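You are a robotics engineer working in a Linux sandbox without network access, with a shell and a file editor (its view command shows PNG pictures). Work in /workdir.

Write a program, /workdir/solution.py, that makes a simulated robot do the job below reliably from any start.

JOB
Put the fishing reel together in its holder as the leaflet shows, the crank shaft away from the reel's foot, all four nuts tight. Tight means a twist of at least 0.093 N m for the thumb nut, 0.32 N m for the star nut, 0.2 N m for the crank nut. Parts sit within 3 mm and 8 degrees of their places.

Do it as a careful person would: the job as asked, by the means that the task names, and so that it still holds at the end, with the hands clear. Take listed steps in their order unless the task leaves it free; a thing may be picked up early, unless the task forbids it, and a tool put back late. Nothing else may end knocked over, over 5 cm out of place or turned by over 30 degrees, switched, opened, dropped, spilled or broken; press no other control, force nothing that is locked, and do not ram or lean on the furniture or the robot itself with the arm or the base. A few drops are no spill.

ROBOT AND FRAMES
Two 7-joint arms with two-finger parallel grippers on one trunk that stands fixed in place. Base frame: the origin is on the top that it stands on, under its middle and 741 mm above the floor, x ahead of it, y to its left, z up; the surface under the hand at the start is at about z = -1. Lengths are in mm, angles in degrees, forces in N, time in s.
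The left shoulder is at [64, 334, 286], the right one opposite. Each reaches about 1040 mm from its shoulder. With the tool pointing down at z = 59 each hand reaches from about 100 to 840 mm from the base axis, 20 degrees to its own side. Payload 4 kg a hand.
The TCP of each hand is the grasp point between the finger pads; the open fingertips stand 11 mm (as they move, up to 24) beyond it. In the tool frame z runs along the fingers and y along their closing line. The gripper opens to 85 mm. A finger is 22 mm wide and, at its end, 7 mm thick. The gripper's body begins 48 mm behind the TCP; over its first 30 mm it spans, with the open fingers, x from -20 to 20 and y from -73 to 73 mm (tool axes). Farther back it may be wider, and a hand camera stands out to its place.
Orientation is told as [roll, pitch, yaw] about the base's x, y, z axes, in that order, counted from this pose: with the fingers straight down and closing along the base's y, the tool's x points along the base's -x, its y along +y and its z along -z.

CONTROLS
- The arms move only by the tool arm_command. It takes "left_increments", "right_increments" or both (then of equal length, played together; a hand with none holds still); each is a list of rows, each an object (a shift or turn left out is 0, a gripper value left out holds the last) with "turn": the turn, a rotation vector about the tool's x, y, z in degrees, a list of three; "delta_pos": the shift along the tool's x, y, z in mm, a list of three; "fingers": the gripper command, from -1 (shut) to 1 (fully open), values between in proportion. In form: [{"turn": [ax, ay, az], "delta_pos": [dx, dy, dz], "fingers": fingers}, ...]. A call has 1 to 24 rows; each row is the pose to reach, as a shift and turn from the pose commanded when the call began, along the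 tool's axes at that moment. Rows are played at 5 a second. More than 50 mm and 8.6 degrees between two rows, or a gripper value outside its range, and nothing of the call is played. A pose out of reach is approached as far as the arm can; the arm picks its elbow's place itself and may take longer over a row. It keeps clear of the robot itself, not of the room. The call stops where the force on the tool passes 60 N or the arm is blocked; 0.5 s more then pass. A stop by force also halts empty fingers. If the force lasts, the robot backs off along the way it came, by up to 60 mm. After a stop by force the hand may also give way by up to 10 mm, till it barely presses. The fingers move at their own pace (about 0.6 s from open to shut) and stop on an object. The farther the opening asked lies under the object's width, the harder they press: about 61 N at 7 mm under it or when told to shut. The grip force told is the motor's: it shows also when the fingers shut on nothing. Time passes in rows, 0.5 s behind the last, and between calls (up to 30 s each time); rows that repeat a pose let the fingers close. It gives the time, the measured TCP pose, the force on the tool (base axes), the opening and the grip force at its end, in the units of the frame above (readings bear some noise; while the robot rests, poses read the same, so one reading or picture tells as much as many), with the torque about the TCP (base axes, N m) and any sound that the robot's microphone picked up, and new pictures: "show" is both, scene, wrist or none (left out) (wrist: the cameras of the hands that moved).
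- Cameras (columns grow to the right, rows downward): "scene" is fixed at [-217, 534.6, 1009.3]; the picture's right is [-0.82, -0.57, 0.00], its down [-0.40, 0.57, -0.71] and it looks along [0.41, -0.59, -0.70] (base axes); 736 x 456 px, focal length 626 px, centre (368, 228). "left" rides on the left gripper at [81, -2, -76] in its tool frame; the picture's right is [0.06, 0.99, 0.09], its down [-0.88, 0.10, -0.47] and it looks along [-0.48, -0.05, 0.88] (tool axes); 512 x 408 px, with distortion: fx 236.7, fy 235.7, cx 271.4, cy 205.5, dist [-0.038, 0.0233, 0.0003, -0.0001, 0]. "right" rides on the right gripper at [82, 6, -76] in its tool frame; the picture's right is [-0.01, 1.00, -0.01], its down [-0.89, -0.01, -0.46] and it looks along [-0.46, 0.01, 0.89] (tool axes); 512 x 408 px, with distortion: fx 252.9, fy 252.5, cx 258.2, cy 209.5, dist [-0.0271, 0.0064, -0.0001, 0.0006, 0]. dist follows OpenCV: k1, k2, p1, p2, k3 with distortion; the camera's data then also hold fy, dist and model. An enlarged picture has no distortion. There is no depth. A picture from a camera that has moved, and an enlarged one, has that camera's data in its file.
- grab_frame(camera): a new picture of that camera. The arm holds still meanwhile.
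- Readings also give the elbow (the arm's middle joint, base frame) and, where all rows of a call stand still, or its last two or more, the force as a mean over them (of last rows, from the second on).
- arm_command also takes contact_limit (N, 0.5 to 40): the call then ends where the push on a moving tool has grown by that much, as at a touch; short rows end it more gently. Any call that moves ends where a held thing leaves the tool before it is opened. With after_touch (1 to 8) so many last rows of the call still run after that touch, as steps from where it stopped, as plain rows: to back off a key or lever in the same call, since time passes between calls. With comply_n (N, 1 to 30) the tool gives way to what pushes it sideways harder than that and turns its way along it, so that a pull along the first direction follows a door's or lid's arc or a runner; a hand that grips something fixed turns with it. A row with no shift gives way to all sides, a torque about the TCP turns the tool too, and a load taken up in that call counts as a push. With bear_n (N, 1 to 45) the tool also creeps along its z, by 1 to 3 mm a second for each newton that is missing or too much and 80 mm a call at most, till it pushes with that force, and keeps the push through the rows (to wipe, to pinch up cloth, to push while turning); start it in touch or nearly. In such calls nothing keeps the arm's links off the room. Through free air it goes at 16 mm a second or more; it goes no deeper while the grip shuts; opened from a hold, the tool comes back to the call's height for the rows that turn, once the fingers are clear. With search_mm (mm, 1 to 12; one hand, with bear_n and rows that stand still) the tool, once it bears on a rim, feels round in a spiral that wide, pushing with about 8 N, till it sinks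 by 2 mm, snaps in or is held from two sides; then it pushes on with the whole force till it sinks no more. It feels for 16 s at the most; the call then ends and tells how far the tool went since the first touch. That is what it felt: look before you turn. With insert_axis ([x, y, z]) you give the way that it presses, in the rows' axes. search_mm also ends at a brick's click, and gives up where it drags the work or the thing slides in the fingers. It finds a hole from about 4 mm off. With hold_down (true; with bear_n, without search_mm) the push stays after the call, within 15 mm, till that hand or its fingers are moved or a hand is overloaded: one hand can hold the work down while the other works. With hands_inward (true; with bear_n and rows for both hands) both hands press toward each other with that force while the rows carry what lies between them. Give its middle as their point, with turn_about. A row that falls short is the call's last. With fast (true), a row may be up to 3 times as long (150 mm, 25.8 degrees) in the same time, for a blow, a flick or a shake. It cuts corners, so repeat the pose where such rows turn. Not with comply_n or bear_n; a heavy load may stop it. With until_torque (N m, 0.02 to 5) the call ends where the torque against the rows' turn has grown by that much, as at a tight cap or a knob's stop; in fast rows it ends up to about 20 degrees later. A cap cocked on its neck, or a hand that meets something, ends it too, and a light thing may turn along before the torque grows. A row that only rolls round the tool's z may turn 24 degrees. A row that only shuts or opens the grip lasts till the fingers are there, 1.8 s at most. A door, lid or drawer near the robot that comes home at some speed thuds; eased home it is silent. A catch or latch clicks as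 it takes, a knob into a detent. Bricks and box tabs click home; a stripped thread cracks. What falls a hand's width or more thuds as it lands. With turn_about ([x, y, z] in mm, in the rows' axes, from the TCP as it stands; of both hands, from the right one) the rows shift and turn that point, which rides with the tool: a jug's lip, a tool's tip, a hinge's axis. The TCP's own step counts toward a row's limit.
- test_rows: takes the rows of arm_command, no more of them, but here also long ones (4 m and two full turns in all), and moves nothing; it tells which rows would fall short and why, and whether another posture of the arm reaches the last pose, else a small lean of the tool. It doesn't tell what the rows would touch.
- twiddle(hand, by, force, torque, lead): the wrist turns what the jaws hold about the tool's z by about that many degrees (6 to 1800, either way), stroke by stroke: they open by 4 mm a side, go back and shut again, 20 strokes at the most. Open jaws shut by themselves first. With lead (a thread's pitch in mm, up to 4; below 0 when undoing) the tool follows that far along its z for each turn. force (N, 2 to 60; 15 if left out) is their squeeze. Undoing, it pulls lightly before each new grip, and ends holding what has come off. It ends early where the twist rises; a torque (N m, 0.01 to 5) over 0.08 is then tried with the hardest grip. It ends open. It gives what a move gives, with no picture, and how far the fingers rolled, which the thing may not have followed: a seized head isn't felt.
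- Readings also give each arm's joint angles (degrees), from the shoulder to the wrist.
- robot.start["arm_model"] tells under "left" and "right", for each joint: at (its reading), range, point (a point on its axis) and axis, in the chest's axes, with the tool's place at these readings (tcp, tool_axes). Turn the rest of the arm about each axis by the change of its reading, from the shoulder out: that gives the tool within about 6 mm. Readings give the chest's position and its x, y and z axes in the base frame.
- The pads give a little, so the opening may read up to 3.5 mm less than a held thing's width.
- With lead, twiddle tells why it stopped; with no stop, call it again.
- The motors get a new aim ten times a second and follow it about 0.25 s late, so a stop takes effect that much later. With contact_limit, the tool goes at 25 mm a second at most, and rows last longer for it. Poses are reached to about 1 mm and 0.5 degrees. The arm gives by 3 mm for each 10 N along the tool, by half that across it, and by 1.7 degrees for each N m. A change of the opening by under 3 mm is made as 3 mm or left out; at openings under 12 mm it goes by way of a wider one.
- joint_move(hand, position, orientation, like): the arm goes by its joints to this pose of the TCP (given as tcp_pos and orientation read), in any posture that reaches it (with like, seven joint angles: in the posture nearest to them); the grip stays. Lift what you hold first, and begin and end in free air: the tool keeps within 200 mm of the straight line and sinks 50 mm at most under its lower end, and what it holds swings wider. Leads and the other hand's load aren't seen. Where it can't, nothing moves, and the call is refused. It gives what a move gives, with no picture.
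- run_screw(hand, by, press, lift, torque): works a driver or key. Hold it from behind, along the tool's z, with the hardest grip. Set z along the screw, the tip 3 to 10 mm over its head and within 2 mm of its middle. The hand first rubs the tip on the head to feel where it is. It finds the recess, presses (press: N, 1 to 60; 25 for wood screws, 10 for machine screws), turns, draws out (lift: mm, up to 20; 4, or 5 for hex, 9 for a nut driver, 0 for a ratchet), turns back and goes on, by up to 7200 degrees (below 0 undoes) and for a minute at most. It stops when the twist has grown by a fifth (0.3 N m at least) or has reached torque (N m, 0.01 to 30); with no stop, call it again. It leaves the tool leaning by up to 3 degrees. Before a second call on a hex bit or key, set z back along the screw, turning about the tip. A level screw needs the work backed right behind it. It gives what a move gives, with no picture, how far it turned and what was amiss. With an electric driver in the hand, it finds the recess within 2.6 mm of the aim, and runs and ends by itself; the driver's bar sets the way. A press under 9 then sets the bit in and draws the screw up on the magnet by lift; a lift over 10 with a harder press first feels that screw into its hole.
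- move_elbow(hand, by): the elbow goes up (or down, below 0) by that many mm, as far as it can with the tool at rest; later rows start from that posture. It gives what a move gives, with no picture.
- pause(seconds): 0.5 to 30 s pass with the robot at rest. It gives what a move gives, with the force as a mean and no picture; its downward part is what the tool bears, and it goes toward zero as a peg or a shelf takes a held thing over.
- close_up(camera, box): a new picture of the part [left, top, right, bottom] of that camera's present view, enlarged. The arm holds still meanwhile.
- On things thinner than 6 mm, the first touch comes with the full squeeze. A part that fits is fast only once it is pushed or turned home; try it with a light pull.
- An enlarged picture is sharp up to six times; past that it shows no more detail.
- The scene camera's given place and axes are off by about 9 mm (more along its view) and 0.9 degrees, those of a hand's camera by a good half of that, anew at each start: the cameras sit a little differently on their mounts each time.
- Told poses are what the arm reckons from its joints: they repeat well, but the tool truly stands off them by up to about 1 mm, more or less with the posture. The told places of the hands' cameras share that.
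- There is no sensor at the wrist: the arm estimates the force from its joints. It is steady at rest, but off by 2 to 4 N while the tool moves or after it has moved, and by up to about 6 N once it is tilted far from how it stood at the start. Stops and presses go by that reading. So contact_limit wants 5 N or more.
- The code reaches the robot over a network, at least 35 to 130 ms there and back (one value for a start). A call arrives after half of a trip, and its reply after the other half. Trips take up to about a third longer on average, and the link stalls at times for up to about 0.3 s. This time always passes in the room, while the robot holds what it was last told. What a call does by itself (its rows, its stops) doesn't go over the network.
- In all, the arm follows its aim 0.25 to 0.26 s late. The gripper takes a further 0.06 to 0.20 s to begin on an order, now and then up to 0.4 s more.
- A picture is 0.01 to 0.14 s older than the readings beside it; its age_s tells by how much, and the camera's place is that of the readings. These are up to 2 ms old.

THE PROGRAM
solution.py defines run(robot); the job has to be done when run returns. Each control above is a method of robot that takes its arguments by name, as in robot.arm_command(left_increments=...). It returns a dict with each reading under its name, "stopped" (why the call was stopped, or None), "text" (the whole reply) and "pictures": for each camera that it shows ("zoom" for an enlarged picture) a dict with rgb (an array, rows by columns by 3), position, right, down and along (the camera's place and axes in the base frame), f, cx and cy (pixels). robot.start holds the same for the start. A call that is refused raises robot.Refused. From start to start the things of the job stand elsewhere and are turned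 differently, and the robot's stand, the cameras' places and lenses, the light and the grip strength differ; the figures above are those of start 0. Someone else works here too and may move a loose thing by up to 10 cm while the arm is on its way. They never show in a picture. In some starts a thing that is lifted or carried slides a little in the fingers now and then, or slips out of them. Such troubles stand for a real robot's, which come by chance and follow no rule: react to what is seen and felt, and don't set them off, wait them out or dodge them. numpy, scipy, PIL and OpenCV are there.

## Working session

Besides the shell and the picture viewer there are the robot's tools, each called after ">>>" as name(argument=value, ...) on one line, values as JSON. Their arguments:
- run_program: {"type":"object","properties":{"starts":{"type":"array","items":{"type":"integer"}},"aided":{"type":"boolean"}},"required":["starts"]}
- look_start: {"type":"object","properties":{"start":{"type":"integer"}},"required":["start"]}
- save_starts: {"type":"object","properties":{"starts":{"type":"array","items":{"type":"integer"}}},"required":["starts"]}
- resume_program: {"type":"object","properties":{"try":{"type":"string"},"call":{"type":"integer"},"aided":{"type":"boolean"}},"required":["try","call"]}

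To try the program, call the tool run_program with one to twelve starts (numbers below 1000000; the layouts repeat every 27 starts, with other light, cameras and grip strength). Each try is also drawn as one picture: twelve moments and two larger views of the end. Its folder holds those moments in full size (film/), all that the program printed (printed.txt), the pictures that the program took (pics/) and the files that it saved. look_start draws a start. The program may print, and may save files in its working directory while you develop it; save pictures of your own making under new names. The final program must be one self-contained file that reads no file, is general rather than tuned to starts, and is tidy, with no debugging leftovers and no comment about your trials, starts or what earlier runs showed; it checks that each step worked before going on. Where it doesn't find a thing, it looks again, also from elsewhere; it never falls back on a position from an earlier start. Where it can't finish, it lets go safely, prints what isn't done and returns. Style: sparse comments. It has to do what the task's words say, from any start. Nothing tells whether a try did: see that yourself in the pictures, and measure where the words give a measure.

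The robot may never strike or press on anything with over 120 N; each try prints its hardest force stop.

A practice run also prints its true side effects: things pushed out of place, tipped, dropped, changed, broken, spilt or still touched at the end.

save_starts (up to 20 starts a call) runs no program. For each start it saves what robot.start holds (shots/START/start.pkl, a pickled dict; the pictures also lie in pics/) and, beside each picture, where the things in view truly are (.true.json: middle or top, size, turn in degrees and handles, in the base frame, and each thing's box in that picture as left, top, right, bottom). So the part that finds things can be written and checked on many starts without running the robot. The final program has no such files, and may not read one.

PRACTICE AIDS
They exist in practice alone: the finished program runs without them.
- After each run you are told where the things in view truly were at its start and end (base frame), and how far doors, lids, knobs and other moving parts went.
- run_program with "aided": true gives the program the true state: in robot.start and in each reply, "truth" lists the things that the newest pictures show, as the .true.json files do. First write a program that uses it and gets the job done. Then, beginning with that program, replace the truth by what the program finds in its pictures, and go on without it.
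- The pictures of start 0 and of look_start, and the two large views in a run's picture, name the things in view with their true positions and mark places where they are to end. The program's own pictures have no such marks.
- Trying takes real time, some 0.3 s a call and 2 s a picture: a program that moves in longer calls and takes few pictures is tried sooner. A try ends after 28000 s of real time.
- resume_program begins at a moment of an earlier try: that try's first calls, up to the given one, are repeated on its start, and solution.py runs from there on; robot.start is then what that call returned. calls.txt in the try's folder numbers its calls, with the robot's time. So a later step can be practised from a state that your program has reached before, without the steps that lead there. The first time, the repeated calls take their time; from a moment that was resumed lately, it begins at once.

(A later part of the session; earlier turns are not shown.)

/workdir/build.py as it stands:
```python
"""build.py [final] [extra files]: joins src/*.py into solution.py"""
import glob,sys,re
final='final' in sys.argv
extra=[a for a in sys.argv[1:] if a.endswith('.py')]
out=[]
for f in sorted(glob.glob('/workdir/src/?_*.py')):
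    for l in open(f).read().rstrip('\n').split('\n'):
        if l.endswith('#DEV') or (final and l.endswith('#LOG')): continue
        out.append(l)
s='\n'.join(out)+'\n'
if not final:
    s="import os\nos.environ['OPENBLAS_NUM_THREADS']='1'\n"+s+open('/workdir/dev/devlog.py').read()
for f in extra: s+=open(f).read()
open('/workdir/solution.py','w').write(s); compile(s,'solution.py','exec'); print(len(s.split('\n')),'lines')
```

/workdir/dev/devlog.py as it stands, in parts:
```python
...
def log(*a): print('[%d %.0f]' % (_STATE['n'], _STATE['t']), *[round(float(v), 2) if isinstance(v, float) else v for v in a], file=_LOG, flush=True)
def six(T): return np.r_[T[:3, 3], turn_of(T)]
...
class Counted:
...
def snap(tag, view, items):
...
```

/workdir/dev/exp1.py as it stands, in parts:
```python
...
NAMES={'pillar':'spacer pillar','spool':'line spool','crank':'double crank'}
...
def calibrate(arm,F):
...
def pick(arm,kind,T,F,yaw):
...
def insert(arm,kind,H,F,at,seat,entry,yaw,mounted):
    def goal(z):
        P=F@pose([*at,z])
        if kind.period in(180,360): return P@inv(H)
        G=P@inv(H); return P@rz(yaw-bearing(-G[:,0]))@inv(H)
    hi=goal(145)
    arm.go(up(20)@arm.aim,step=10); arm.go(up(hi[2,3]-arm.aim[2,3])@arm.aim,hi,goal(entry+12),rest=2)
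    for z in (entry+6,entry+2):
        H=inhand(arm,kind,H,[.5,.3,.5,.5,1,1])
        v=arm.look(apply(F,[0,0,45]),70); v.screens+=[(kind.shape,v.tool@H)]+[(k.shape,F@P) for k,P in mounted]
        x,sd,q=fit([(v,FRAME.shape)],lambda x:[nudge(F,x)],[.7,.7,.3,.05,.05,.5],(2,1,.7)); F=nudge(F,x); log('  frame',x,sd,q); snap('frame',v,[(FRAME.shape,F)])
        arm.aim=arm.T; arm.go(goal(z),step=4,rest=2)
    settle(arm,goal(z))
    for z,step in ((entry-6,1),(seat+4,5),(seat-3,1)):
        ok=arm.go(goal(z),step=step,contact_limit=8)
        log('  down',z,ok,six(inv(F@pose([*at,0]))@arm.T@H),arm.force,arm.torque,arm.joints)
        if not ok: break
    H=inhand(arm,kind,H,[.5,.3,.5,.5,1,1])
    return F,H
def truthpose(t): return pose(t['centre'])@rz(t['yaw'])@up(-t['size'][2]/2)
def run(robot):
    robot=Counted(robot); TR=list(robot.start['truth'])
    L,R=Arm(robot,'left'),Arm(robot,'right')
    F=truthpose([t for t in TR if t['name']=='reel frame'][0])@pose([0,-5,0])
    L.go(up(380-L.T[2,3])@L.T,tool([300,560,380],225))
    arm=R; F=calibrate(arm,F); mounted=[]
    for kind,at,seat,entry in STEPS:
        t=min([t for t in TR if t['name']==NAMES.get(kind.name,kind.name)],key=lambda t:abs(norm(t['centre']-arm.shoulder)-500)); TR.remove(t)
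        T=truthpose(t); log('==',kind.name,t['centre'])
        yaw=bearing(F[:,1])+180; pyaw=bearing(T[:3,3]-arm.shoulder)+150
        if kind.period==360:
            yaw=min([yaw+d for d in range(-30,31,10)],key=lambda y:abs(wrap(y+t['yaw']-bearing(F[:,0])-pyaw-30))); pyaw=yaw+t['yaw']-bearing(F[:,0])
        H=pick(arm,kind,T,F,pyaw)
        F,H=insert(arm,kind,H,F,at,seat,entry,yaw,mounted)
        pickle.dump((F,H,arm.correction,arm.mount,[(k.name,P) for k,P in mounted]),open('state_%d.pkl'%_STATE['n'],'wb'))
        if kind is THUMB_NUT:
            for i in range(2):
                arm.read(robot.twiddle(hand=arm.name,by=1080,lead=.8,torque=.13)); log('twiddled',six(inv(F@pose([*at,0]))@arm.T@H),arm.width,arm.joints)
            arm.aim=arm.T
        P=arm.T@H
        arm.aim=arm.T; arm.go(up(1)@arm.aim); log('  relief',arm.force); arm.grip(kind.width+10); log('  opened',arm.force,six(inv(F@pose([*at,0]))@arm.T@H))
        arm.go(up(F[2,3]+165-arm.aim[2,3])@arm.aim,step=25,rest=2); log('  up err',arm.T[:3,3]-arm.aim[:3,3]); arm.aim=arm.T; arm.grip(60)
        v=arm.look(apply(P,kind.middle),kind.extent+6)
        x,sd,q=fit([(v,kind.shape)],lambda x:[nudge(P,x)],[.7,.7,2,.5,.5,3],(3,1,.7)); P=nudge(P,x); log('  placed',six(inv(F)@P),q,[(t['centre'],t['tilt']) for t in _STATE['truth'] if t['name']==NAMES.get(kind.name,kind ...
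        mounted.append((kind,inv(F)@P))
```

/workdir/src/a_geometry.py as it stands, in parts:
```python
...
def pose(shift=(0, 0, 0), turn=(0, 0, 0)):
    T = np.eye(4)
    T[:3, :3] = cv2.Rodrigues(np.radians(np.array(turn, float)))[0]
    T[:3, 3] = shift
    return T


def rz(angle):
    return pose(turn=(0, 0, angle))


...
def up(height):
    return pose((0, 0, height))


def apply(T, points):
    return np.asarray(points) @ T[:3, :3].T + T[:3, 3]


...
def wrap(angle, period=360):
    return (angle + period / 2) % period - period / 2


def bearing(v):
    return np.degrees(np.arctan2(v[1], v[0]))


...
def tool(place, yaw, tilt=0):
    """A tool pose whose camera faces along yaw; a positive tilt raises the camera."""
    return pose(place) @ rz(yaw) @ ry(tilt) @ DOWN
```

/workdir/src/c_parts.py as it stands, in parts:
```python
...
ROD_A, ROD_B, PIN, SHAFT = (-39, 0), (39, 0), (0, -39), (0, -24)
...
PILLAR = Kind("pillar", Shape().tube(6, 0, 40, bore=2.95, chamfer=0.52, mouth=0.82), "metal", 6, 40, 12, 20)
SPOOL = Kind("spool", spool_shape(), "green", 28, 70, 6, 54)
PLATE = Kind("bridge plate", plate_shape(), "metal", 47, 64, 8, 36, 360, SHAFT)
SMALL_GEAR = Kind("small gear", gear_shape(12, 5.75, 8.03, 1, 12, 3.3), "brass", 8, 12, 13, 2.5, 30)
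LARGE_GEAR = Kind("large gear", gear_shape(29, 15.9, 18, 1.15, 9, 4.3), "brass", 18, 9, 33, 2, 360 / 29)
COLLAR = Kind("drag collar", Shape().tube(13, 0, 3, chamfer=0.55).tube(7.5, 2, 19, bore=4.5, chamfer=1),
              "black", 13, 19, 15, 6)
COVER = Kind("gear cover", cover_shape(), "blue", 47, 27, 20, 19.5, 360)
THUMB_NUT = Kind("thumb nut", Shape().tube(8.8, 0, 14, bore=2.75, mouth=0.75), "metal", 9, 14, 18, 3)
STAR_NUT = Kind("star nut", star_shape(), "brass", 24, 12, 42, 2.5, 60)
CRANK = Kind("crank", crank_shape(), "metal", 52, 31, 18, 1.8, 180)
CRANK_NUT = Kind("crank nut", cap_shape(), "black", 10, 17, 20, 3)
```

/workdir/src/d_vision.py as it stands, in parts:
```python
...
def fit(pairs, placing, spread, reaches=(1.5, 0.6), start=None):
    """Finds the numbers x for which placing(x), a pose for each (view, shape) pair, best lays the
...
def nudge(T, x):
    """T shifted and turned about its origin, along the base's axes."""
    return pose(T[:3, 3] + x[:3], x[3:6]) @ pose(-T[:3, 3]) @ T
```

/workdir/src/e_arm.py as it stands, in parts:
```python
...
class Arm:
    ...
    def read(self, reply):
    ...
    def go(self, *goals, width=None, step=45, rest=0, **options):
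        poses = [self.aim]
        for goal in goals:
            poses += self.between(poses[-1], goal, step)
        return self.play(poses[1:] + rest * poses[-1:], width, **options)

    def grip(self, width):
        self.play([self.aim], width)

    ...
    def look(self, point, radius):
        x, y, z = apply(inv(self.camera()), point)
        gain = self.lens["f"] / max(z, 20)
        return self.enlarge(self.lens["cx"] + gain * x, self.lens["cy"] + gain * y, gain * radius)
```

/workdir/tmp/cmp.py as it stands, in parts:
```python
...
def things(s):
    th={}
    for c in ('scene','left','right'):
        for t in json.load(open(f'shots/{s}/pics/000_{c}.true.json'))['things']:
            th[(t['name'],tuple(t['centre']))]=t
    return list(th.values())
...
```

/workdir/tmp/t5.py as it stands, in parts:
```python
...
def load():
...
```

```bash
cd /workdir && sed -e 's/| stopped in row.*//' -e 's/: the force on the tool changed by as much.*/ TOUCH/' runs/011*/log.txt | tail -n +48 | grep -v settle | cut -c1-230
```

```text
[80 99]   opened [-0.5 -0.9 -2. ] [   0.22    0.43   21.41   -0.14    0.57 -178.02]
[81 101]   up err [-0.1  -0.6  -0.13]
[83 102]   placed [  39.74    0.31   21.13    0.16    0.19 -178.06] 0.68 [([441.0, 245.0, 20.0], 0), ([352.0, -25.0, 56.0], 0), ([351.0, -103.0, 56.0], 0)]
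[83 102] == pillar [441.0, 245.0, 20.0]
[85 106]   locate pillar 0.59 [ 0.37 -0.11  0.12 -0.14 -0.13 -0.  ] [0.2  0.11 0.49] 0.8
[87 107]   locate pillar 0.62 [ 0.2   0.02  0.56 -0.05 -0.   -0.04] [0.1  0.06 0.18] 0.78
[90 110]   inhand [-0.    0.    0.13  0.03  0.13 -0.02] [0.14 0.02 0.17 0.09 0.12 1.  ] 0.83 w 25.6 grip at [ 0.18  0.17 14.65]
[93 112]   inhand [ 0.05 -0.15  0.02 -0.1  -0.24  0.01] [0.13 0.03 0.16 0.11 0.15 3.  ] 0.76 w 11.9 grip at [ 0.23  0.03 14.67]
[96 118]   inhand [-0.06 -0.01  0.04  0.06 -0.07 -0.  ] [0.2  0.03 0.25 0.11 0.16 1.  ] 0.8 w 11.9 grip at [ 0.17  0.02 14.71]
[97 118]   frame [-0.19 -0.06  0.34 -0.    0.   -0.12] [0.05 0.06 0.14 0.05 0.05 0.12] 0.66
[99 119]   inhand [-0.04  0.    0.05  0.01  0.02 -0.  ] [0.2  0.03 0.25 0.11 0.17 1.  ] 0.78 w 11.9 grip at [ 0.14  0.02 14.76]
[100 119]   frame [ 0.19 -0.02  0.06 -0.   -0.    0.04] [0.05 0.06 0.14 0.05 0.05 0.11] 0.67
[106 127]   down 28 True [  0.06   0.71  27.73   0.07  -0.14 -93.03] [-0.5 -0.1 -0.4] [-0.05  0.01  0.01] [ 91.3  43.7  68.4 120.5 -52.4  54.2   5.7]
[107 128]   down 24 True [  0.16   0.61  24.13   0.07  -0.14 -93.03] [-0.8 -1.2 -0.5] [ 0.19 -0.17  0.07] [ 90.9  44.   67.8 120.7 -52.9  53.7   6.1]
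[108 130]     > stopped in row 8 (right hand) TOUCH
[108 130]   down 17 False [ -0.26   0.79  20.13   0.07  -0.14 -93.03] [-1.  -0.6  0.3] [ 0.08 -0.15  0.07] [ 90.5  44.3  67.1 120.8 -53.5  53.2   6.5]
[109 130]   inhand [-0.01 -0.01  0.01  0.07  0.03 -0.  ] [0.2  0.03 0.25 0.11 0.17 1.  ] 0.77 w 11.9 grip at [ 0.13  0.01 14.77]
[110 131]   relief [-0.6 -1.  -0.8]
[111 132]   opened [-0.7 -0.9 -0.6] [ -0.39   0.7   21.01   0.04  -0.06 -93.03]
[112 134]   up err [ 0.   -1.1   0.07]
[114 135]   placed [  0.02 -38.24  20.08   0.16   0.01 -93.02] 0.77 [([313.0, -62.0, 56.0], 0), ([353.0, -25.0, 56.0], 0), ([351.0, -103.0, 56.0], 0)]
[114 135] == spool [157.0, -102.0, 35.0]
[116 137]   locate spool 0.66 [-0.82 -0.29 -0.87 -0.07 -0.1   0.01] [0.1  0.09 0.22] 0.72
[118 139]   locate spool 0.65 [-0.05 -0.05  0.34 -0.04 -0.01  0.01] [0.07 0.06 0.13] 0.7
[124 144]   inhand [ 0.27  0.1   0.01  0.03 -0.01 -0.  ] [0.08 0.05 0.14 0.1  0.09 1.  ] 0.72 w 19.4 grip at [ 0.32  0.42 16.04]
[127 146]   inhand [ 0.09 -0.4   0.41 -0.17 -0.57  0.04] [0.08 0.07 0.14 0.12 0.12 3.  ] 0.7 w 6.1 grip at [ 0.41  0.03 16.45]
[130 151]   inhand [-0.31 -0.1   0.64  0.15 -0.    0.01] [0.1  0.06 0.18 0.12 0.12 1.  ] 0.68 w 6.1 grip at [ 0.1  -0.07 17.09]
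[131 151]   frame [ 0.08  0.19  0.07 -0.01 -0.01 -0.08] [0.07 0.07 0.22 0.05 0.05 0.13] 0.67
[133 153]   inhand [-0.02  0.02  0.07  0.12 -0.01  0.  ] [0.1  0.06 0.18 0.12 0.12 1.  ] 0.67 w 6.1 grip at [ 0.08 -0.05 17.17]
[134 153]   frame [-0.18 -0.23  0.01 -0.01 -0.   -0.01] [0.07 0.07 0.23 0.05 0.05 0.13] 0.66
[140 160]   down 12 True [   0.01   -0.02   12.12    0.     -0.01 -155.63] [ 1.7 -1.4 -3.5] [0.24 0.19 0.13] [ 84.4  40.1  63.3 115.  -45.3  53.7   1.5]
[141 161]   down 11 True [  -0.12   -0.23   11.02   -0.14    0.02 -155.63] [ 2.  -1.9 -3.9] [0.29 0.22 0.09] [ 84.3  40.2  63.2 115.  -45.4  53.6   1.5]
[142 163]     > stopped in row 7 (right hand) TOUCH
[142 163]   down 4 False [  -0.44   -0.04    7.82   -0.14    0.02 -155.63] [ 1.3 -1.9 -3.6] [ 0.29  0.1  -0.02] [ 84.   40.4  62.6 115.2 -45.7  53.1   1.7]
[143 163]   inhand [-0.02  0.01  0.06  0.13 -0.02  0.  ] [0.1  0.07 0.18 0.12 0.12 1.  ] 0.68 w 6.1 grip at [ 0.06 -0.04 17.23]
[144 164]   relief [ 0.6 -1.8 -3.4]
[145 165]   opened [ 0.5 -2.2 -1.5] [  -0.37   -0.08    8.26   -0.31    0.03 -155.63]
[146 167]   up err [-0.3  -0.5  -0.02]
[148 168]   placed [  -0.09   -0.09    7.66   -0.09    0.   -155.64] 0.72 [([352.0, -64.0, 59.0], 0)]
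[148 168] == bridge plate [132.0, 186.0, 32.0]
[150 172]   locate bridge plate 0.73 [-0.59 -0.55  0.36 -0.04  0.12 -0.03] [0.07 0.08 0.25] 0.9
[152 173]   locate bridge plate 0.8 [-0.01  0.1   0.22 -0.04  0.07  0.09] [0.05 0.05 0.15] 0.87
[154 175]   inhand [-0.08 -0.36  0.06  0.07 -0.06 -0.28] [0.13 0.09 0.16 0.13 0.15 0.31] 0.87 w 22.3 grip at [-0.06 -0.51 10.32]
[157 177]   inhand [ 0.04  0.56  0.03  0.1   0.03 -0.22] [0.19 0.18 0.15 0.22 0.24 0.37] 0.86 w 7.6 grip at [-0.02  0.05 10.35]
[160 183]   inhand [ 0.1  -0.06  0.05  0.08  0.    0.01] [0.2  0.15 0.2  0.2  0.24 0.36] 0.8 w 7.6 grip at [ 0.08 -0.   10.39]
[161 183]   frame [ 0.35 -0.49 -0.04 -0.    0.01  0.05] [0.07 0.12 0.29 0.05 0.05 0.15] 0.69
[163 184]   inhand [-0.02 -0.01  0.02 -0.01 -0.04 -0.06] [0.2  0.15 0.2  0.2  0.24 0.35] 0.81 w 7.6 grip at [ 0.06 -0.01 10.41]
[164 184]   frame [-0.04 -0.07 -0.05 -0.    0.   -0.02] [0.07 0.12 0.29 0.05 0.05 0.15] 0.65
[168 190]   down 90 True [-0.6   0.8  90.6   0.3   0.23 -0.03] [ 0.5 -0.5 -2. ] [ 0.09 -0.03  0.04] [ 68.1  20.6  30.4 112.7 -13.4  49.8  -3.2]
[169 192]   down 64 True [-0.74  0.08 64.1   0.3   0.23 -0.03] [ 0.4  0.5 -3.6] [-0.06  0.    0.04] [ 66.6  23.3  28.8 114.9 -15.5  45.1  -1.3]
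[170 194]     > stopped in row 7 (right hand) TOUCH
[170 194]   down 57 False [-0.92  0.78 60.96  0.21  0.19 -0.03] [ 0.8 -0.6 -2.6] [0.03 0.16 0.02] [ 66.2  23.7  28.5 114.9 -15.8  44.7  -1. ]
[171 194]   inhand [ 0.01  0.   -0.04 -0.04 -0.06 -0.08] [0.2  0.15 0.2  0.2  0.25 0.4 ] 0.79 w 7.6 grip at [ 0.07 -0.01 10.37]
[172 195]   relief [ 1.1 -0.4 -4.5]
[173 196]   opened [ 0.9 -0.5 -3.7] [-1.05  0.85 61.63  0.27  0.18  0.04]
[174 197]   up err [-0.3  -0.8  -0.43]
[176 198]   placed [-0.28 -0.33 60.88 -0.03 -0.06 -0.21] 0.8 [([351.0, -64.0, 108.0], 0)]
[176 198] == small gear [459.0, -402.0, 6.0]
[178 202]   locate small gear 0.45 [-0.18  0.08  0.56 -0.02  0.03 -0.88] [0.17 0.16 0.53] 0.79
[180 203]   locate small gear 0.64 [-0.01  0.23 -0.41  0.01  0.08 -0.02] [0.07 0.07 0.15] 0.72
[186 209]   inhand [ 0.18 -0.04 -0.18 -0.    0.03  0.02] [0.14 0.02 0.18 0.16 0.16 0.17] 0.85 w 26.6 grip at [-0.14 -0.27 19.52]
[189 211]   inhand [-0.02  0.34 -0.09 -0.04  0.03  0.21] [0.13 0.04 0.17 0.39 0.31 0.23] 0.84 w 12.2 grip at [-0.16  0.07 19.43]
[192 216]   inhand [ 0.01  0.01 -0.03  0.   -0.01  0.07] [0.21 0.03 0.27 0.33 0.32 0.22] 0.81 w 12.2 grip at [-0.15  0.08 19.4 ]
[193 216]   frame [ 0.02  0.7  -0.   -0.01 -0.   -0.14] [0.07 0.09 0.26 0.05 0.05 0.13] 0.69
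[195 217]   inhand [ 0.01  0.01 -0.02 -0.01 -0.01 -0.02] [0.21 0.04 0.27 0.33 0.32 0.22] 0.79 w 12.2 grip at [-0.14  0.09 19.38]
[196 217]   frame [-0.17 -0.15 -0.07 -0.01 -0.    0.01] [0.07 0.09 0.24 0.05 0.05 0.13] 0.71
[199 222]   down 72 True [ -0.    -0.01  72.11  -0.06  -0.03 -92.39] [-1.8  0.6 -1.5] [-0.14 -0.29 -0.03] [ 67.7  29.4  35.1 113.5 -23.5  44.1 -20.3]
[200 223]   down 69 True [ -0.31  -0.17  69.11   0.01   0.05 -92.39] [-2.5  0.6 -1.6] [-0.16 -0.42  0.02] [ 67.5  29.7  34.8 113.7 -23.8  43.6 -20.1]
[201 225]     > stopped in row 8 (right hand) TOUCH
[201 225]   down 62 False [ -0.35   0.82  66.61   0.01   0.05 -92.39] [-1.4  0.  -1.7] [-0.02 -0.31 -0.02] [ 67.2  30.   34.5 113.8 -24.   43.2 -19.9]
[202 225]   inhand [-0.02  0.01  0.04 -0.09  0.1   0.02] [0.21 0.04 0.27 0.35 0.32 0.22] 0.78 w 12.2 grip at [-0.15  0.09 19.43]
[203 226]   relief [-1.  -0.2 -2.5]
[204 227]   opened [-1.1 -0.3 -2.6] [ -0.39  -0.38  67.37   0.16   0.07 -92.41]
[205 228]   up err [-1.   -0.3   0.14]
[207 230]   placed [  0.08  -0.08  67.18   0.07   0.04 -93.37] 0.71 [([351.0, -64.0, 88.0], 0)]
[207 230] == large gear [405.0, -249.0, 4.0]
[209 232]   locate large gear 0.41 [ 0.12  0.22  1.06 -0.06  0.   -0.4 ] [0.11 0.05 0.25] 0.82
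[211 234]   locate large gear 0.63 [ 1.23 -0.28  1.31 -0.26 -0.41 -0.02] [0.06 0.03 0.09] 0.66
[213 235]   inhand [-0.48 -0.01  1.03  0.05 -0.08 -0.01] [0.09 0.02 0.12 0.13 0.12 0.08] 0.86 w 47.2 grip at [-0.32 -0.09 20.15]
[216 237]   inhand [-0.13  0.15  0.25 -0.01 -0.13 -0.06] [0.1  0.02 0.13 0.21 0.15 0.09] 0.86 w 32.4 grip at [-0.45  0.06 20.4 ]
[219 242]   inhand [-0.28 -0.01  0.36  0.01 -0.24 -0.04] [0.13 0.02 0.17 0.2  0.16 0.09] 0.83 w 32.4 grip at [-0.73  0.06 20.76]
[220 242]   frame [ 0.53 -0.22  0.08 -0.01 -0.01 -0.01] [0.06 0.12 0.28 0.05 0.05 0.13] 0.73
[222 243]   inhand [-0.07 -0.    0.09  0.01 -0.07 -0.01] [0.13 0.02 0.17 0.2  0.16 0.09] 0.84 w 32.4 grip at [-0.8   0.05 20.85]
[223 243]   frame [ 0.04  0.08  0.02 -0.01 -0.   -0.  ] [0.06 0.12 0.27 0.05 0.05 0.13] 0.76
[225 246]   down 118 True [  -0.12   -0.02  117.82    0.06    0.29 -136.56] [-1.1 -2.3 -1.6] [ 0.24 -0.22  0.1 ] [ 74.   22.9  39.2 113.1 -18.7  50.1 -27.1]
[226 249]   down 69 True [   0.03    0.06   68.82    0.06    0.29 -136.56] [ 0.5 -1.9 -2.5] [0.2  0.08 0.05] [ 70.2  28.1  35.  116.8 -23.9  42.  -22.6]
[227 251]     > stopped in row 8 (right hand) TOUCH
[227 251]   down 62 False [  -0.14    0.35   66.52   -0.06    0.34 -136.56] [ 1.1 -2.2 -1.4] [ 0.27  0.18 -0.05] [ 69.9  28.3  34.7 116.9 -24.1  41.6 -22.3]
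[228 251]   inhand [ 0.1   0.01 -0.13  0.03  0.14 -0.06] [0.14 0.03 0.18 0.22 0.19 0.11] 0.53 w 32.4 grip at [-0.69  0.06 20.73]
[229 252]   relief [ 1.  -1.7 -2.9]
[230 253]   opened [ 1.  -1.6 -2.4] [  -0.03    0.37   67.24   -0.04    0.52 -136.5 ]
[231 254]   up err [ 0.1  -0.2  -0.35]
[233 256]   placed [   0.02  -23.59   66.61    0.01    0.21 -135.98] 0.61 [([329.0, -63.0, 86.0], 0)]
[233 256] == drag collar [448.0, -325.0, 9.0]
[235 259]   locate drag collar 0.49 [-0.12 -0.4   0.59 -0.14 -0.01  0.  ] [0.1  0.06 0.27] 0.66
[237 260]   locate drag collar 0.57 [-0.01 -0.09  0.21 -0.05  0.02  0.  ] [0.04 0.03 0.09] 0.63
[242 265]   inhand [-0.15  0.06  0.27 -0.    0.04 -0.01] [0.07 0.02 0.1  0.09 0.12 1.  ] 0.64 w 29.2 grip at [-0.03  0.06 17.88]
[245 267]   inhand [-0.03 -0.04  0.04 -0.05  0.1  -0.01] [0.09 0.03 0.13 0.23 0.21 3.  ] 0.62 w 14.8 grip at [-0.06  0.02 17.91]
[248 271]   inhand [-0.08 -0.01  0.09  0.04 -0.06  0.  ] [0.1  0.03 0.15 0.21 0.21 1.  ] 0.69 w 14.8 grip at [-0.14  0.02 18.  ]
[249 271]   frame [-0.12 -0.16  0.08 -0.   -0.01 -0.  ] [0.07 0.12 0.27 0.05 0.05 0.13] 0.71
[251 273]   inhand [-0.01  0.    0.01  0.   -0.    0.  ] [0.1  0.03 0.15 0.21 0.21 1.  ] 0.7 w 14.8 grip at [-0.15  0.02 18.01]
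[252 273]   frame [-0.15  0.02  0.07 -0.01 -0.01  0.02] [0.06 0.12 0.27 0.05 0.05 0.12] 0.75
[258 281]   down 118 True [  0.12  -0.7  118.32  -0.06   0.11 130.41] [-0.9 -0.2 -3.3] [ 0.   -0.21  0.04] [ 73.8  22.1  38.9 112.9 -18.3  50.9 -27.1]
[259 283]   down 78 True [  0.52  -0.12  78.12  -0.17   0.06 130.41] [-0.5  0.3 -2.1] [-0.14 -0.1  -0.06] [ 70.7  26.4  35.7 116.  -22.4  44.2 -23.2]
[260 285]     > stopped in row 8 (right hand) TOUCH
[260 285]   down 71 False [ -0.14  -0.15  75.22  -0.06   0.11 130.41] [-1.5  0.2 -1.9] [-0.12 -0.37  0.07] [ 70.4  26.7  35.4 116.2 -22.8  43.7 -23. ]
[261 285]   inhand [-0.05  0.02  0.11 -0.01  0.08 -0.  ] [0.12 0.03 0.19 0.22 0.22 1.  ] 0.55 w 14.8 grip at [-0.2   0.03 18.11]
[262 286]   relief [-2.2  0.  -3.2]
[263 287]   opened [-2.  -0.1 -3.1] [  0.08  -0.07  76.01  -0.03   0.01 130.41]
[264 289]   up err [-0.7 -0.2 -0.1]
[266 290]   placed [  0.33 -23.95  75.38  -0.15   0.17 130.39] 0.58 [([328.0, -63.0, 100.0], 0)]
[266 290] == gear cover [268.0, -346.0, 13.0]
[268 295]   locate gear cover 0.71 [ 0.49  0.18  0.01  0.03  0.03 -0.11] [0.06 0.08 0.17] 0.73
[269 301]     > None | right hand out of reach, approached as far as the arm can: row 2 (row 2: joint 4 at its end (1 is at the shoulder); short by 32.0 mm and 0.0 degrees)
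[270 301]   locate gear cover 0.71 [ 0.03 -0.24 -0.06  0.    0.06 -0.05] [0.04 0.06 0.1 ] 0.68
[271 302]     > None | right hand out of reach, approached as far as the arm can: row 3 (row 3: joint 4, 7 at its end (1 is at the shoulder); short by 6.0 mm and 0.0 degrees)
[272 303]     > None | right hand out of reach, approached as far as the arm can: row 1 (row 1: joint 4, 7 at its end (1 is at the shoulder); short by 33.0 mm and 0.0 degrees)
[273 304]     > None | right hand out of reach, approached as far as the arm can: row 1 (row 1: joint 4, 7 at its end (1 is at the shoulder); short by 30.0 mm and 0.0 degrees)
[274 305]     > None | right hand out of reach, approached as far as the arm can: row 1 (row 1: joint 4, 7 at its end (1 is at the shoulder); short by 27.0 mm and 1.0 degrees)
[275 305]     > None | right hand out of reach, approached as far as the arm can: row 1 (row 1: joint 4, 7 at its end (1 is at the shoulder); short by 23.0 mm and 1.0 degrees)
[276 305]   inhand [ 0.19 -0.28 -0.21  0.02  0.04  0.03] [0.06 0.05 0.12 0.15 0.13 0.24] 0.7 w 34.6 grip at [ 0.56  4.21 42.57]
[279 308]   inhand [-0.04 -0.07 -0.05 -0.    0.02  0.25] [0.06 0.06 0.11 0.2  0.23 0.27] 0.69 w 0.0 grip at [ 0.53  4.14 42.52]
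[282 314]   inhand [ 0.13  0.05  0.05 -0.04 -0.2   0.04] [0.15 0.13 0.3  0.36 0.5  0.43] 0.06 w 0.0 grip at [ 0.66  4.19 42.57]
[283 314]   frame [ 0.77 -0.15 -0.05 -0.    0.01  0.02] [0.07 0.11 0.29 0.05 0.05 0.15] 0.68
[285 315]   inhand [-0.09 -0.01 -0.26 -0.02  0.02 -0.74] [0.18 0.12 0.33 0.4  0.62 0.48] 0.06 w 0.0 grip at [ 0.57  4.17 42.3 ]
[286 315]   frame [ 0.1  -0.24 -0.03 -0.    0.   -0.07] [0.07 0.11 0.29 0.05 0.05 0.15] 0.67
[288 319]   down 104 True [  0.43   0.63 104.03   0.17  -0.08  -0.01] [ 0.3 -0.4 -2.4] [-0.01 -0.06  0.09] [ -3.4  57.5 -93.6 105.1  58.4  85.9 -73.8]
[289 321]   down 69 True [ 0.3   0.9  68.93  0.17 -0.08 -0.01] [ 0.2 -1.4 -2.2] [ 0.06 -0.02  0.19] [ -2.6  60.2 -90.5 108.2  62.1  82.6 -76.1]
[290 323]   down 62 True [ 0.58  0.91 62.33  0.17 -0.08 -0.01] [ 0.5 -0.7 -1.3] [0.06 0.17 0.17] [ -2.5  60.7 -89.8 108.8  62.7  81.8 -76.4]
[291 323]   inhand [-0.37 -0.97  0.1   0.99 -0.27 -0.38] [0.13 0.1  0.26 0.31 0.41 0.51] 0.25 w 0.0 grip at [ 0.2  3.2 42.4]
[292 324]   relief [ 0.8 -0.9 -1.1]
[293 325]   opened [ 0.6 -0.9 -1.2] [-0.54  0.01 63.02 -0.47  0.69  0.38]
[294 326]   up err [-0.3   0.5  -0.12]
[296 328]   placed [-0.31 -0.52 61.32 -0.86  0.06  2.76] 0.24 [([268.0, -346.0, 13.0], 0)]
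[296 328] == thumb nut [190.0, 64.0, 7.0]
[298 330]   locate thumb nut 0.47 [-0.44 -0.27 -0.88  0.08 -0.09  0.01] [0.16 0.13 0.46] 0.46
[300 332]   locate thumb nut 0.5 [-0.01 -0.28 -0.05  0.08 -0.15 -0.04] [0.08 0.06 0.15] 0.42
[306 337]   inhand [-0.   -0.13  0.26  0.08  0.19 -0.  ] [0.1  0.02 0.14 0.14 0.15 1.  ] 0.5 w 32.0 grip at [ 0.42 -0.58 18.48]
[309 339]   inhand [-0.16  0.68  0.29 -0.28  1.04  0.08] [0.1  0.03 0.13 0.23 0.2  2.99] 0.56 w 17.6 grip at [ 0.26  0.1  18.77]
[312 344]   inhand [-0.32 -0.03  0.4   0.04 -0.14 -0.  ] [0.13 0.03 0.17 0.21 0.2  1.  ] 0.59 w 17.6 grip at [-0.06  0.07 19.17]
[313 344]   frame [-0.48  0.41 -0.01 -0.02 -0.01 -0.09] [0.08 0.09 0.26 0.05 0.05 0.13] 0.7
[315 345]   inhand [-0.06 -0.01  0.09  0.   -0.   -0.  ] [0.12 0.03 0.17 0.2  0.19 1.  ] 0.59 w 17.6 grip at [-0.12  0.06 19.26]
[316 345]   frame [-0.2  -0.03 -0.04 -0.02 -0.01  0.04] [0.08 0.09 0.27 0.05 0.05 0.13] 0.71
[322 352]   down 90 True [-0.42 -0.86 89.64 -0.04 -0.16 36.9 ] [-0.3 -0.6 -2.5] [0.01 0.05 0.06] [   2.7   57.7  -80.8  102.9   57.9   75.6 -100.8]
[323 353]   down 87 True [-0.7  -0.33 87.24  0.22 -0.36 36.9 ] [ 1.1 -0.5 -0.6] [ 0.01 -0.06 -0.01] [   3.    57.7  -80.4  103.2   58.3   75.3 -101.2]
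[324 355]     > stopped in row 5 (right hand) TOUCH
[324 355]   down 80 False [-0.75 -0.33 87.24  0.18 -0.45 36.9 ] [ 0.7 -0.7 -1.5] [ 0.08  0.01 -0.02] [   3.1   57.6  -80.2  103.    58.2   75.3 -101.1]
[325 355]   inhand [-0.07  0.    0.05  0.03  0.97 -0.  ] [0.13 0.03 0.17 0.2  0.2  1.  ] 0.6 w 17.6 grip at [-0.19  0.07 19.31]
[326 419]     > None | fingers rolled: 890.0 | strokes: 6
[326 419] twiddled [  -0.19    0.81   86.     -1.33   -5.08 -132.33] 26.3 [  85.7   42.1   64.5  106.1  -43.4   62.7 -175.3]
[327 478]     > None | fingers rolled: 720.0 | strokes: 5
[327 478] twiddled [  -0.67    0.67   86.2    -1.35   -4.57 -132.64] 26.3 [  86.1   42.1   65.   106.4  -43.8   62.4 -175.2]
[328 479]   relief [-0.8 -0.9 -3.9]
[329 480]   opened [-1.  -1.1 -3.5] [  -0.67    0.87   87.     -1.35   -4.57 -132.64]
[330 481]   up err [-0.1   0.   -0.27]
[332 482]   placed [ -39.88    1.65   84.32   -1.04   -4.27 -132.24] 0.4 [([355.0, -24.0, 108.0], 0), ([164.0, -202.0, 7.0], 0)]
```

View /workdir/runs/011_start17/film.png

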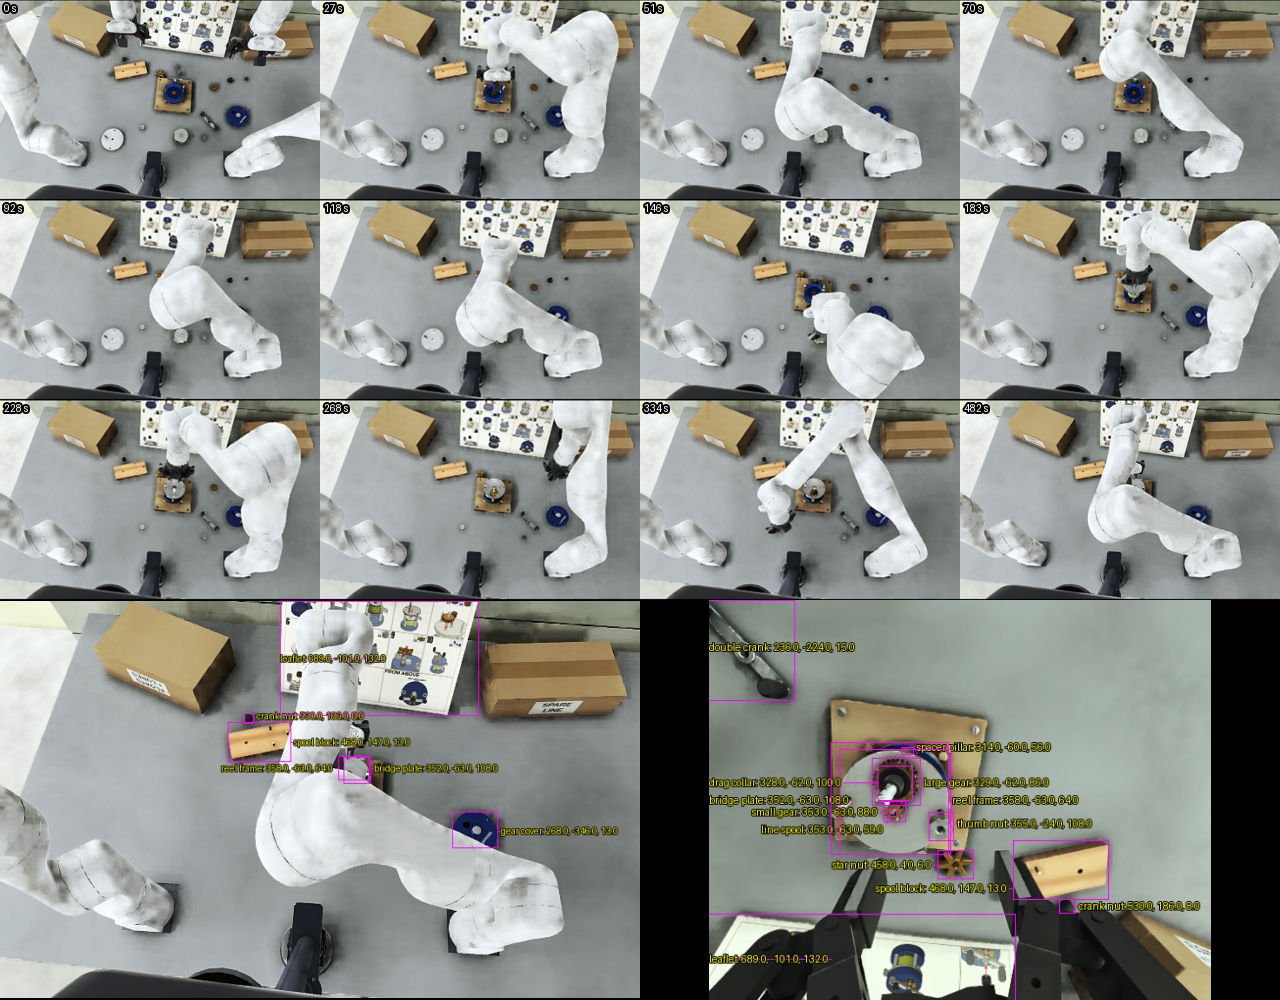

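```bash
cd /workdir && ls runs/011*/ | tr '\n' ' '
python3 - <<'E'
s=open('dev/exp1.py').read()
s=s[:s.index('def run(robot)')]
s+='''
def truth(kind): return [t for t in _STATE['truth'] if t['name']==NAMES.get(kind.name,kind.name)]
def run(robot):
    robot=Counted(robot); _STATE['n']=266
    TR=pickle.load(open('/workdir/tmp/tr17.pkl','rb'))
    L,R=Arm(robot,'left'),Arm(robot,'right')
    F,H,c,m,mounted=pickle.load(open('/workdir/runs/011_start17/state_261.pkl','rb'))
    K={k.name:k for k in (PILLAR,SPOOL,PLATE,SMALL_GEAR,LARGE_GEAR,COLLAR)}; mounted=[(K[n],P) for n,P in mounted]+[(COLLAR,pose([0,-24,75]))]
    R.go(up(380-R.T[2,3])@R.T,tool([300,-560,380],136))
    arm=L; F=calibrate(arm,F)
    for kind,at,seat,entry in [(COVER,(0,0),65,124),(THUMB_NUT,ROD_A,83,96),(THUMB_NUT,ROD_B,83,96),(STAR_NUT,SHAFT,94,124),(CRANK,SHAFT,105,124),(CRANK_NUT,SHAFT,113,124)]:
        t=min([t for t in TR if t['name']==NAMES.get(kind.name,kind.name)],key=lambda t:abs(norm(t['centre']-arm.shoulder)-500)); TR.remove(t)
        T=truthpose(t); log('==',kind.name,t['centre'])
        yaw=bearing(F[:,1])+180; pyaw=bearing(T[:3,3]-arm.shoulder)+180
        nut=kind in (THUMB_NUT,STAR_NUT,CRANK_NUT)
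        if kind in (COVER,): pyaw=yaw+t['yaw']-bearing(F[:,0])
        if kind is CRANK: pyaw=pyaw+wrap(t['yaw']-pyaw,180); T=T@rz(pyaw-t['yaw']+180)
        if kind is STAR_NUT: pyaw=180+wrap(t['yaw']-180,60)
        if nut: yaw=bearing(F[:3,3]-arm.shoulder)+180+90
        H=pick(arm,kind,T,F,pyaw)
        F,H=insert(arm,kind,H,F,at,seat,entry,yaw,mounted)
        pickle.dump((F,H,arm.correction,arm.mount,[(k.name,P) for k,P in mounted]),open('state_%d.pkl'%_STATE['n'],'wb'))
        if nut:
            log(truth(kind))
            for i in range(4):
                r=arm.read(robot.twiddle(hand=arm.name,by=1080,lead=.8 if kind is THUMB_NUT else 1.25,torque={THUMB_NUT:.14,STAR_NUT:.45,CRANK_NUT:.3}[kind])); log('twiddled',six(inv(F@pose([*at,0]))@arm.T@H),arm.width,arm.joints,arm.force,arm.torque)
                arm.look(arm.T[:3,3],60); log([(t['centre'],t['yaw'],t['tilt']) for t in truth(kind)])
                if r['stopped'] or 'twist' in r['text']: break
            arm.aim=arm.T
        P=arm.T@H
        arm.aim=arm.T; arm.go(up(1)@arm.aim); log('  relief',arm.force); arm.grip(kind.width+10); log('  opened',arm.force,six(inv(F@pose([*at,0]))@arm.T@H))
        arm.go(up(F[2,3]+195-arm.aim[2,3])@arm.aim,step=25,rest=2); log('  up err',arm.T[:3,3]-arm.aim[:3,3]); arm.aim=arm.T; arm.grip(60)
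        v=arm.look(apply(P,kind.middle),kind.extent+6)
        x,sd,q=fit([(v,kind.shape)],lambda x:[nudge(P,x)],[.7,.7,2,.5,.5,3],(3,1,.7)); P=nudge(P,x); log('  placed',six(inv(F)@P),q,[(t['centre'],t['tilt']) for t in truth(kind)]); snap('placed',v,[(kind.shape,P)])
        mounted.append((kind,inv(F)@P))
'''
s=s.replace("for z,step in ((entry-6,1),(seat+4,5),(seat-3,1)):","for z,step in ((entry-6,1),(seat+4,3),(seat-3,1)):")
open('dev/exp2.py','w').write(s)
import pickle,json,glob,sys
sys.path.insert(0,'tmp')
E
cat tmp/cmp.py; sed -n 260,268p runs/011*/calls.txt | cut -c1-200
```

```text
calls.txt film film.png log.txt pics printed.txt snaps solution.py state_109.pkl state_143.pkl state_171.pkl state_202.pkl state_228.pkl state_261.pkl state_291.pkl state_325.pkl state_44.pkl state_78.pkl import json,pickle,numpy as np
def things(s):
    th={}
    for c in ('scene','left','right'):
        for t in json.load(open(f'shots/{s}/pics/000_{c}.true.json'))['things']:
            th[(t['name'],tuple(t['centre']))]=t
    return list(th.values())
if __name__=='__main__':
  for s in (0,27,1,28,55,1000,4,31,58,1003,5,32,23,50):
    print(s,[(t['name'].split()[-1][:4],*[int(v) for v in t['centre']],int(t['yaw']),t['tilt']) for t in things(s)][:7])
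  print('near bases/pole or far')
  for s in range(27):
    T=things(s); o=[]
    for t in T:
        p=np.array(t['centre'][:2])
        d=[np.linalg.norm(p-q) for q in ([60,330],[60,-330],[0,0])]
        if t['name'].split()[-1] in('carton','leaflet','block','frame'): continue
        if min(d)<150 or min(d[:2])>700: o.append((t['name'],t['centre'][:2],np.round(d).tolist()))
    if o: print(s,o)
260 285.3 s arm_command
261 285.3 s close_up
262 286.1 s arm_command
263 287.1 s arm_command
264 288.6 s arm_command
265 289.8 s arm_command
266 289.8 s close_up
267 294.8 s arm_command
268 294.8 s close_up
```

```bash
cd /workdir && python3 - <<'E'
import sys,pickle
sys.path.insert(0,'tmp')
from cmp import things
T=things(17); print(len(T), T[10]); pickle.dump(T,open('tmp/tr17.pkl','wb'))
E
python3 build.py dev/exp2.py
```

```text
16 {'name': 'thumb nut', 'centre': [190.0, 64.0, 7.0], 'size': [18.0, 18.0, 14.0], 'yaw': -11.0, 'tilt': 0, 'foot_top_z': [0.0, 14.0], 'box': [437, 42, 454, 57]}
690 lines
```

>>> resume_program(try="011_start17", call=265, aided=true)

```text
start 17: the program crashed; ended at 290 s after 0 calls; force stops 0; side effects: none; picture: runs/012_start17/film.png
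truly, at the start (base frame, mm): spacer pillar middle [441.0, 245.0, 20.0], turned -157.0 degrees; spacer pillar middle [467.0, -83.0, 20.0], turned 126.0 degrees; spacer pillar middle [499.0, -73.0, 20.0], turned 92.0 degrees; line spool middle [157.0, -102.0, 35.0], turned 151.0 degrees; bridge plate middle [132.0, 186.0, 32.0], turned 173.0 degrees; small gear middle [459.0, -402.0, 6.0], turned 128.0 degrees; large gear middle [405.0, -249.0, 4.0], turned 113.0 degrees; drag collar middle [448.0, -325.0, 9.0], turned 11.0 degrees; gear cover middle [268.0, -346.0, 13.0], turned 142.0 degrees; double crank middle [236.0, -224.0, 15.0], turned -136.0 degrees; thumb nut middle [190.0, 64.0, 7.0], turned -11.0 degrees; thumb nut middle [164.0, -202.0, 7.0], turned -53.0 degrees; star nut middle [458.0, 4.0, 6.0], turned -76.0 degrees; crank nut middle [530.0, 186.0, 8.0], turned -155.0 degrees; spool block middle [468.0, 147.0, 13.0], turned -73.0 degrees; reel frame middle [357.0, -64.0, 64.0], turned -92.0 degrees
truly, at the end (base frame, mm): spacer pillar middle [314.0, -62.0, 56.0], turned 174.0 degrees; spacer pillar middle [353.0, -25.0, 56.0], turned 124.0 degrees; spacer pillar middle [351.0, -103.0, 56.0], turned 90.0 degrees; line spool middle [352.0, -64.0, 59.0], turned 112.0 degrees; bridge plate middle [352.0, -64.0, 108.0], turned -92.0 degrees; small gear middle [352.0, -64.0, 88.0], turned 165.0 degrees; large gear middle [328.0, -63.0, 86.0], turned 128.0 degrees; drag collar middle [328.0, -63.0, 100.0], turned 40.0 degrees; gear cover middle [268.0, -346.0, 13.0], turned 142.0 degrees; double crank middle [236.0, -224.0, 15.0], turned -136.0 degrees; thumb nut middle [190.0, 64.0, 7.0], turned -11.0 degrees; thumb nut middle [164.0, -202.0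, 7.0], turned -53.0 degrees; star nut middle [458.0, 4.0, 6.0], turned -76.0 degrees; crank nut middle [530.0, 186.0, 8.0], turned -155.0 degrees; reel frame middle [357.0, -64.0, 64.0], turned -92.0 degrees; spool block middle [468.0, 147.0, 13.0], turned -73.0 degrees
Traceback (most recent call last):
  File "solution.py", line 660, in run
    L,R=Arm(robot,'left'),Arm(robot,'right')
        ~~~^^^^^^^^^^^^^^
  File "solution.py", line 474, in __init__
    self.lens = start["pictures"][name]
                ~~~~~~~~~~~~~~~~~^^^^^^
KeyError: 'left'
```

```bash
cd /workdir && python3 - <<'E'
s=open('src/e_arm.py').read()
s=s.replace('self.lens = start["pictures"][name]','self.lens = robot.grab_frame(camera=name)["pictures"][name]')
open('src/e_arm.py','w').write(s)
E
python3 build.py dev/exp2.py
```

```text
690 lines
```

>>> resume_program(try="011_start17", call=265, aided=true)

```text
start 17: the program ran to its end; ended at 1230 s after 243 calls; force stops 0; side effects: none; picture: runs/013_start17/film.png
truly, at the start (base frame, mm): spacer pillar middle [441.0, 245.0, 20.0], turned -157.0 degrees; spacer pillar middle [467.0, -83.0, 20.0], turned 126.0 degrees; spacer pillar middle [499.0, -73.0, 20.0], turned 92.0 degrees; line spool middle [157.0, -102.0, 35.0], turned 151.0 degrees; bridge plate middle [132.0, 186.0, 32.0], turned 173.0 degrees; small gear middle [459.0, -402.0, 6.0], turned 128.0 degrees; large gear middle [405.0, -249.0, 4.0], turned 113.0 degrees; drag collar middle [448.0, -325.0, 9.0], turned 11.0 degrees; gear cover middle [268.0, -346.0, 13.0], turned 142.0 degrees; double crank middle [236.0, -224.0, 15.0], turned -136.0 degrees; thumb nut middle [190.0, 64.0, 7.0], turned -11.0 degrees; thumb nut middle [164.0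, -202.0, 7.0], turned -53.0 degrees; star nut middle [458.0, 4.0, 6.0], turned -76.0 degrees; crank nut middle [530.0, 186.0, 8.0], turned -155.0 degrees; spool block middle [468.0, 147.0, 13.0], turned -73.0 degrees; reel frame middle [357.0, -64.0, 64.0], turned -92.0 degrees
truly, at the end (base frame, mm): spacer pillar middle [313.0, -61.0, 56.0], turned 173.0 degrees; spacer pillar middle [354.0, -24.0, 55.0], turned 123.0 degrees; spacer pillar middle [351.0, -101.0, 56.0], turned 90.0 degrees; line spool middle [352.0, -63.0, 59.0], turned 111.0 degrees; bridge plate middle [352.0, -63.0, 107.0], turned -93.0 degrees; gear cover middle [352.0, -63.0, 95.0], turned -93.0 degrees; double crank middle [328.0, -61.0, 137.0], turned -90.0 degrees; thumb nut middle [354.0, -24.0, 106.0], turned 79.0 degrees; thumb nut middle [351.0, -102.0, 107.0], turned -99.0 degrees; star nut middle [328.0, -62.0, 115.0], turned -46.0 degrees; crank nut middle [328.0, -62.0, 138.0], turned -114.0 degrees; reel frame middle [357.0, -63.0, 64.0], turned -92.0 degrees; spool block middle [468.0, 147.0, 13.0], turned -73.0 degrees; leaflet middle [689.0, -101.0, 132.0], turned -96.0 degrees
```

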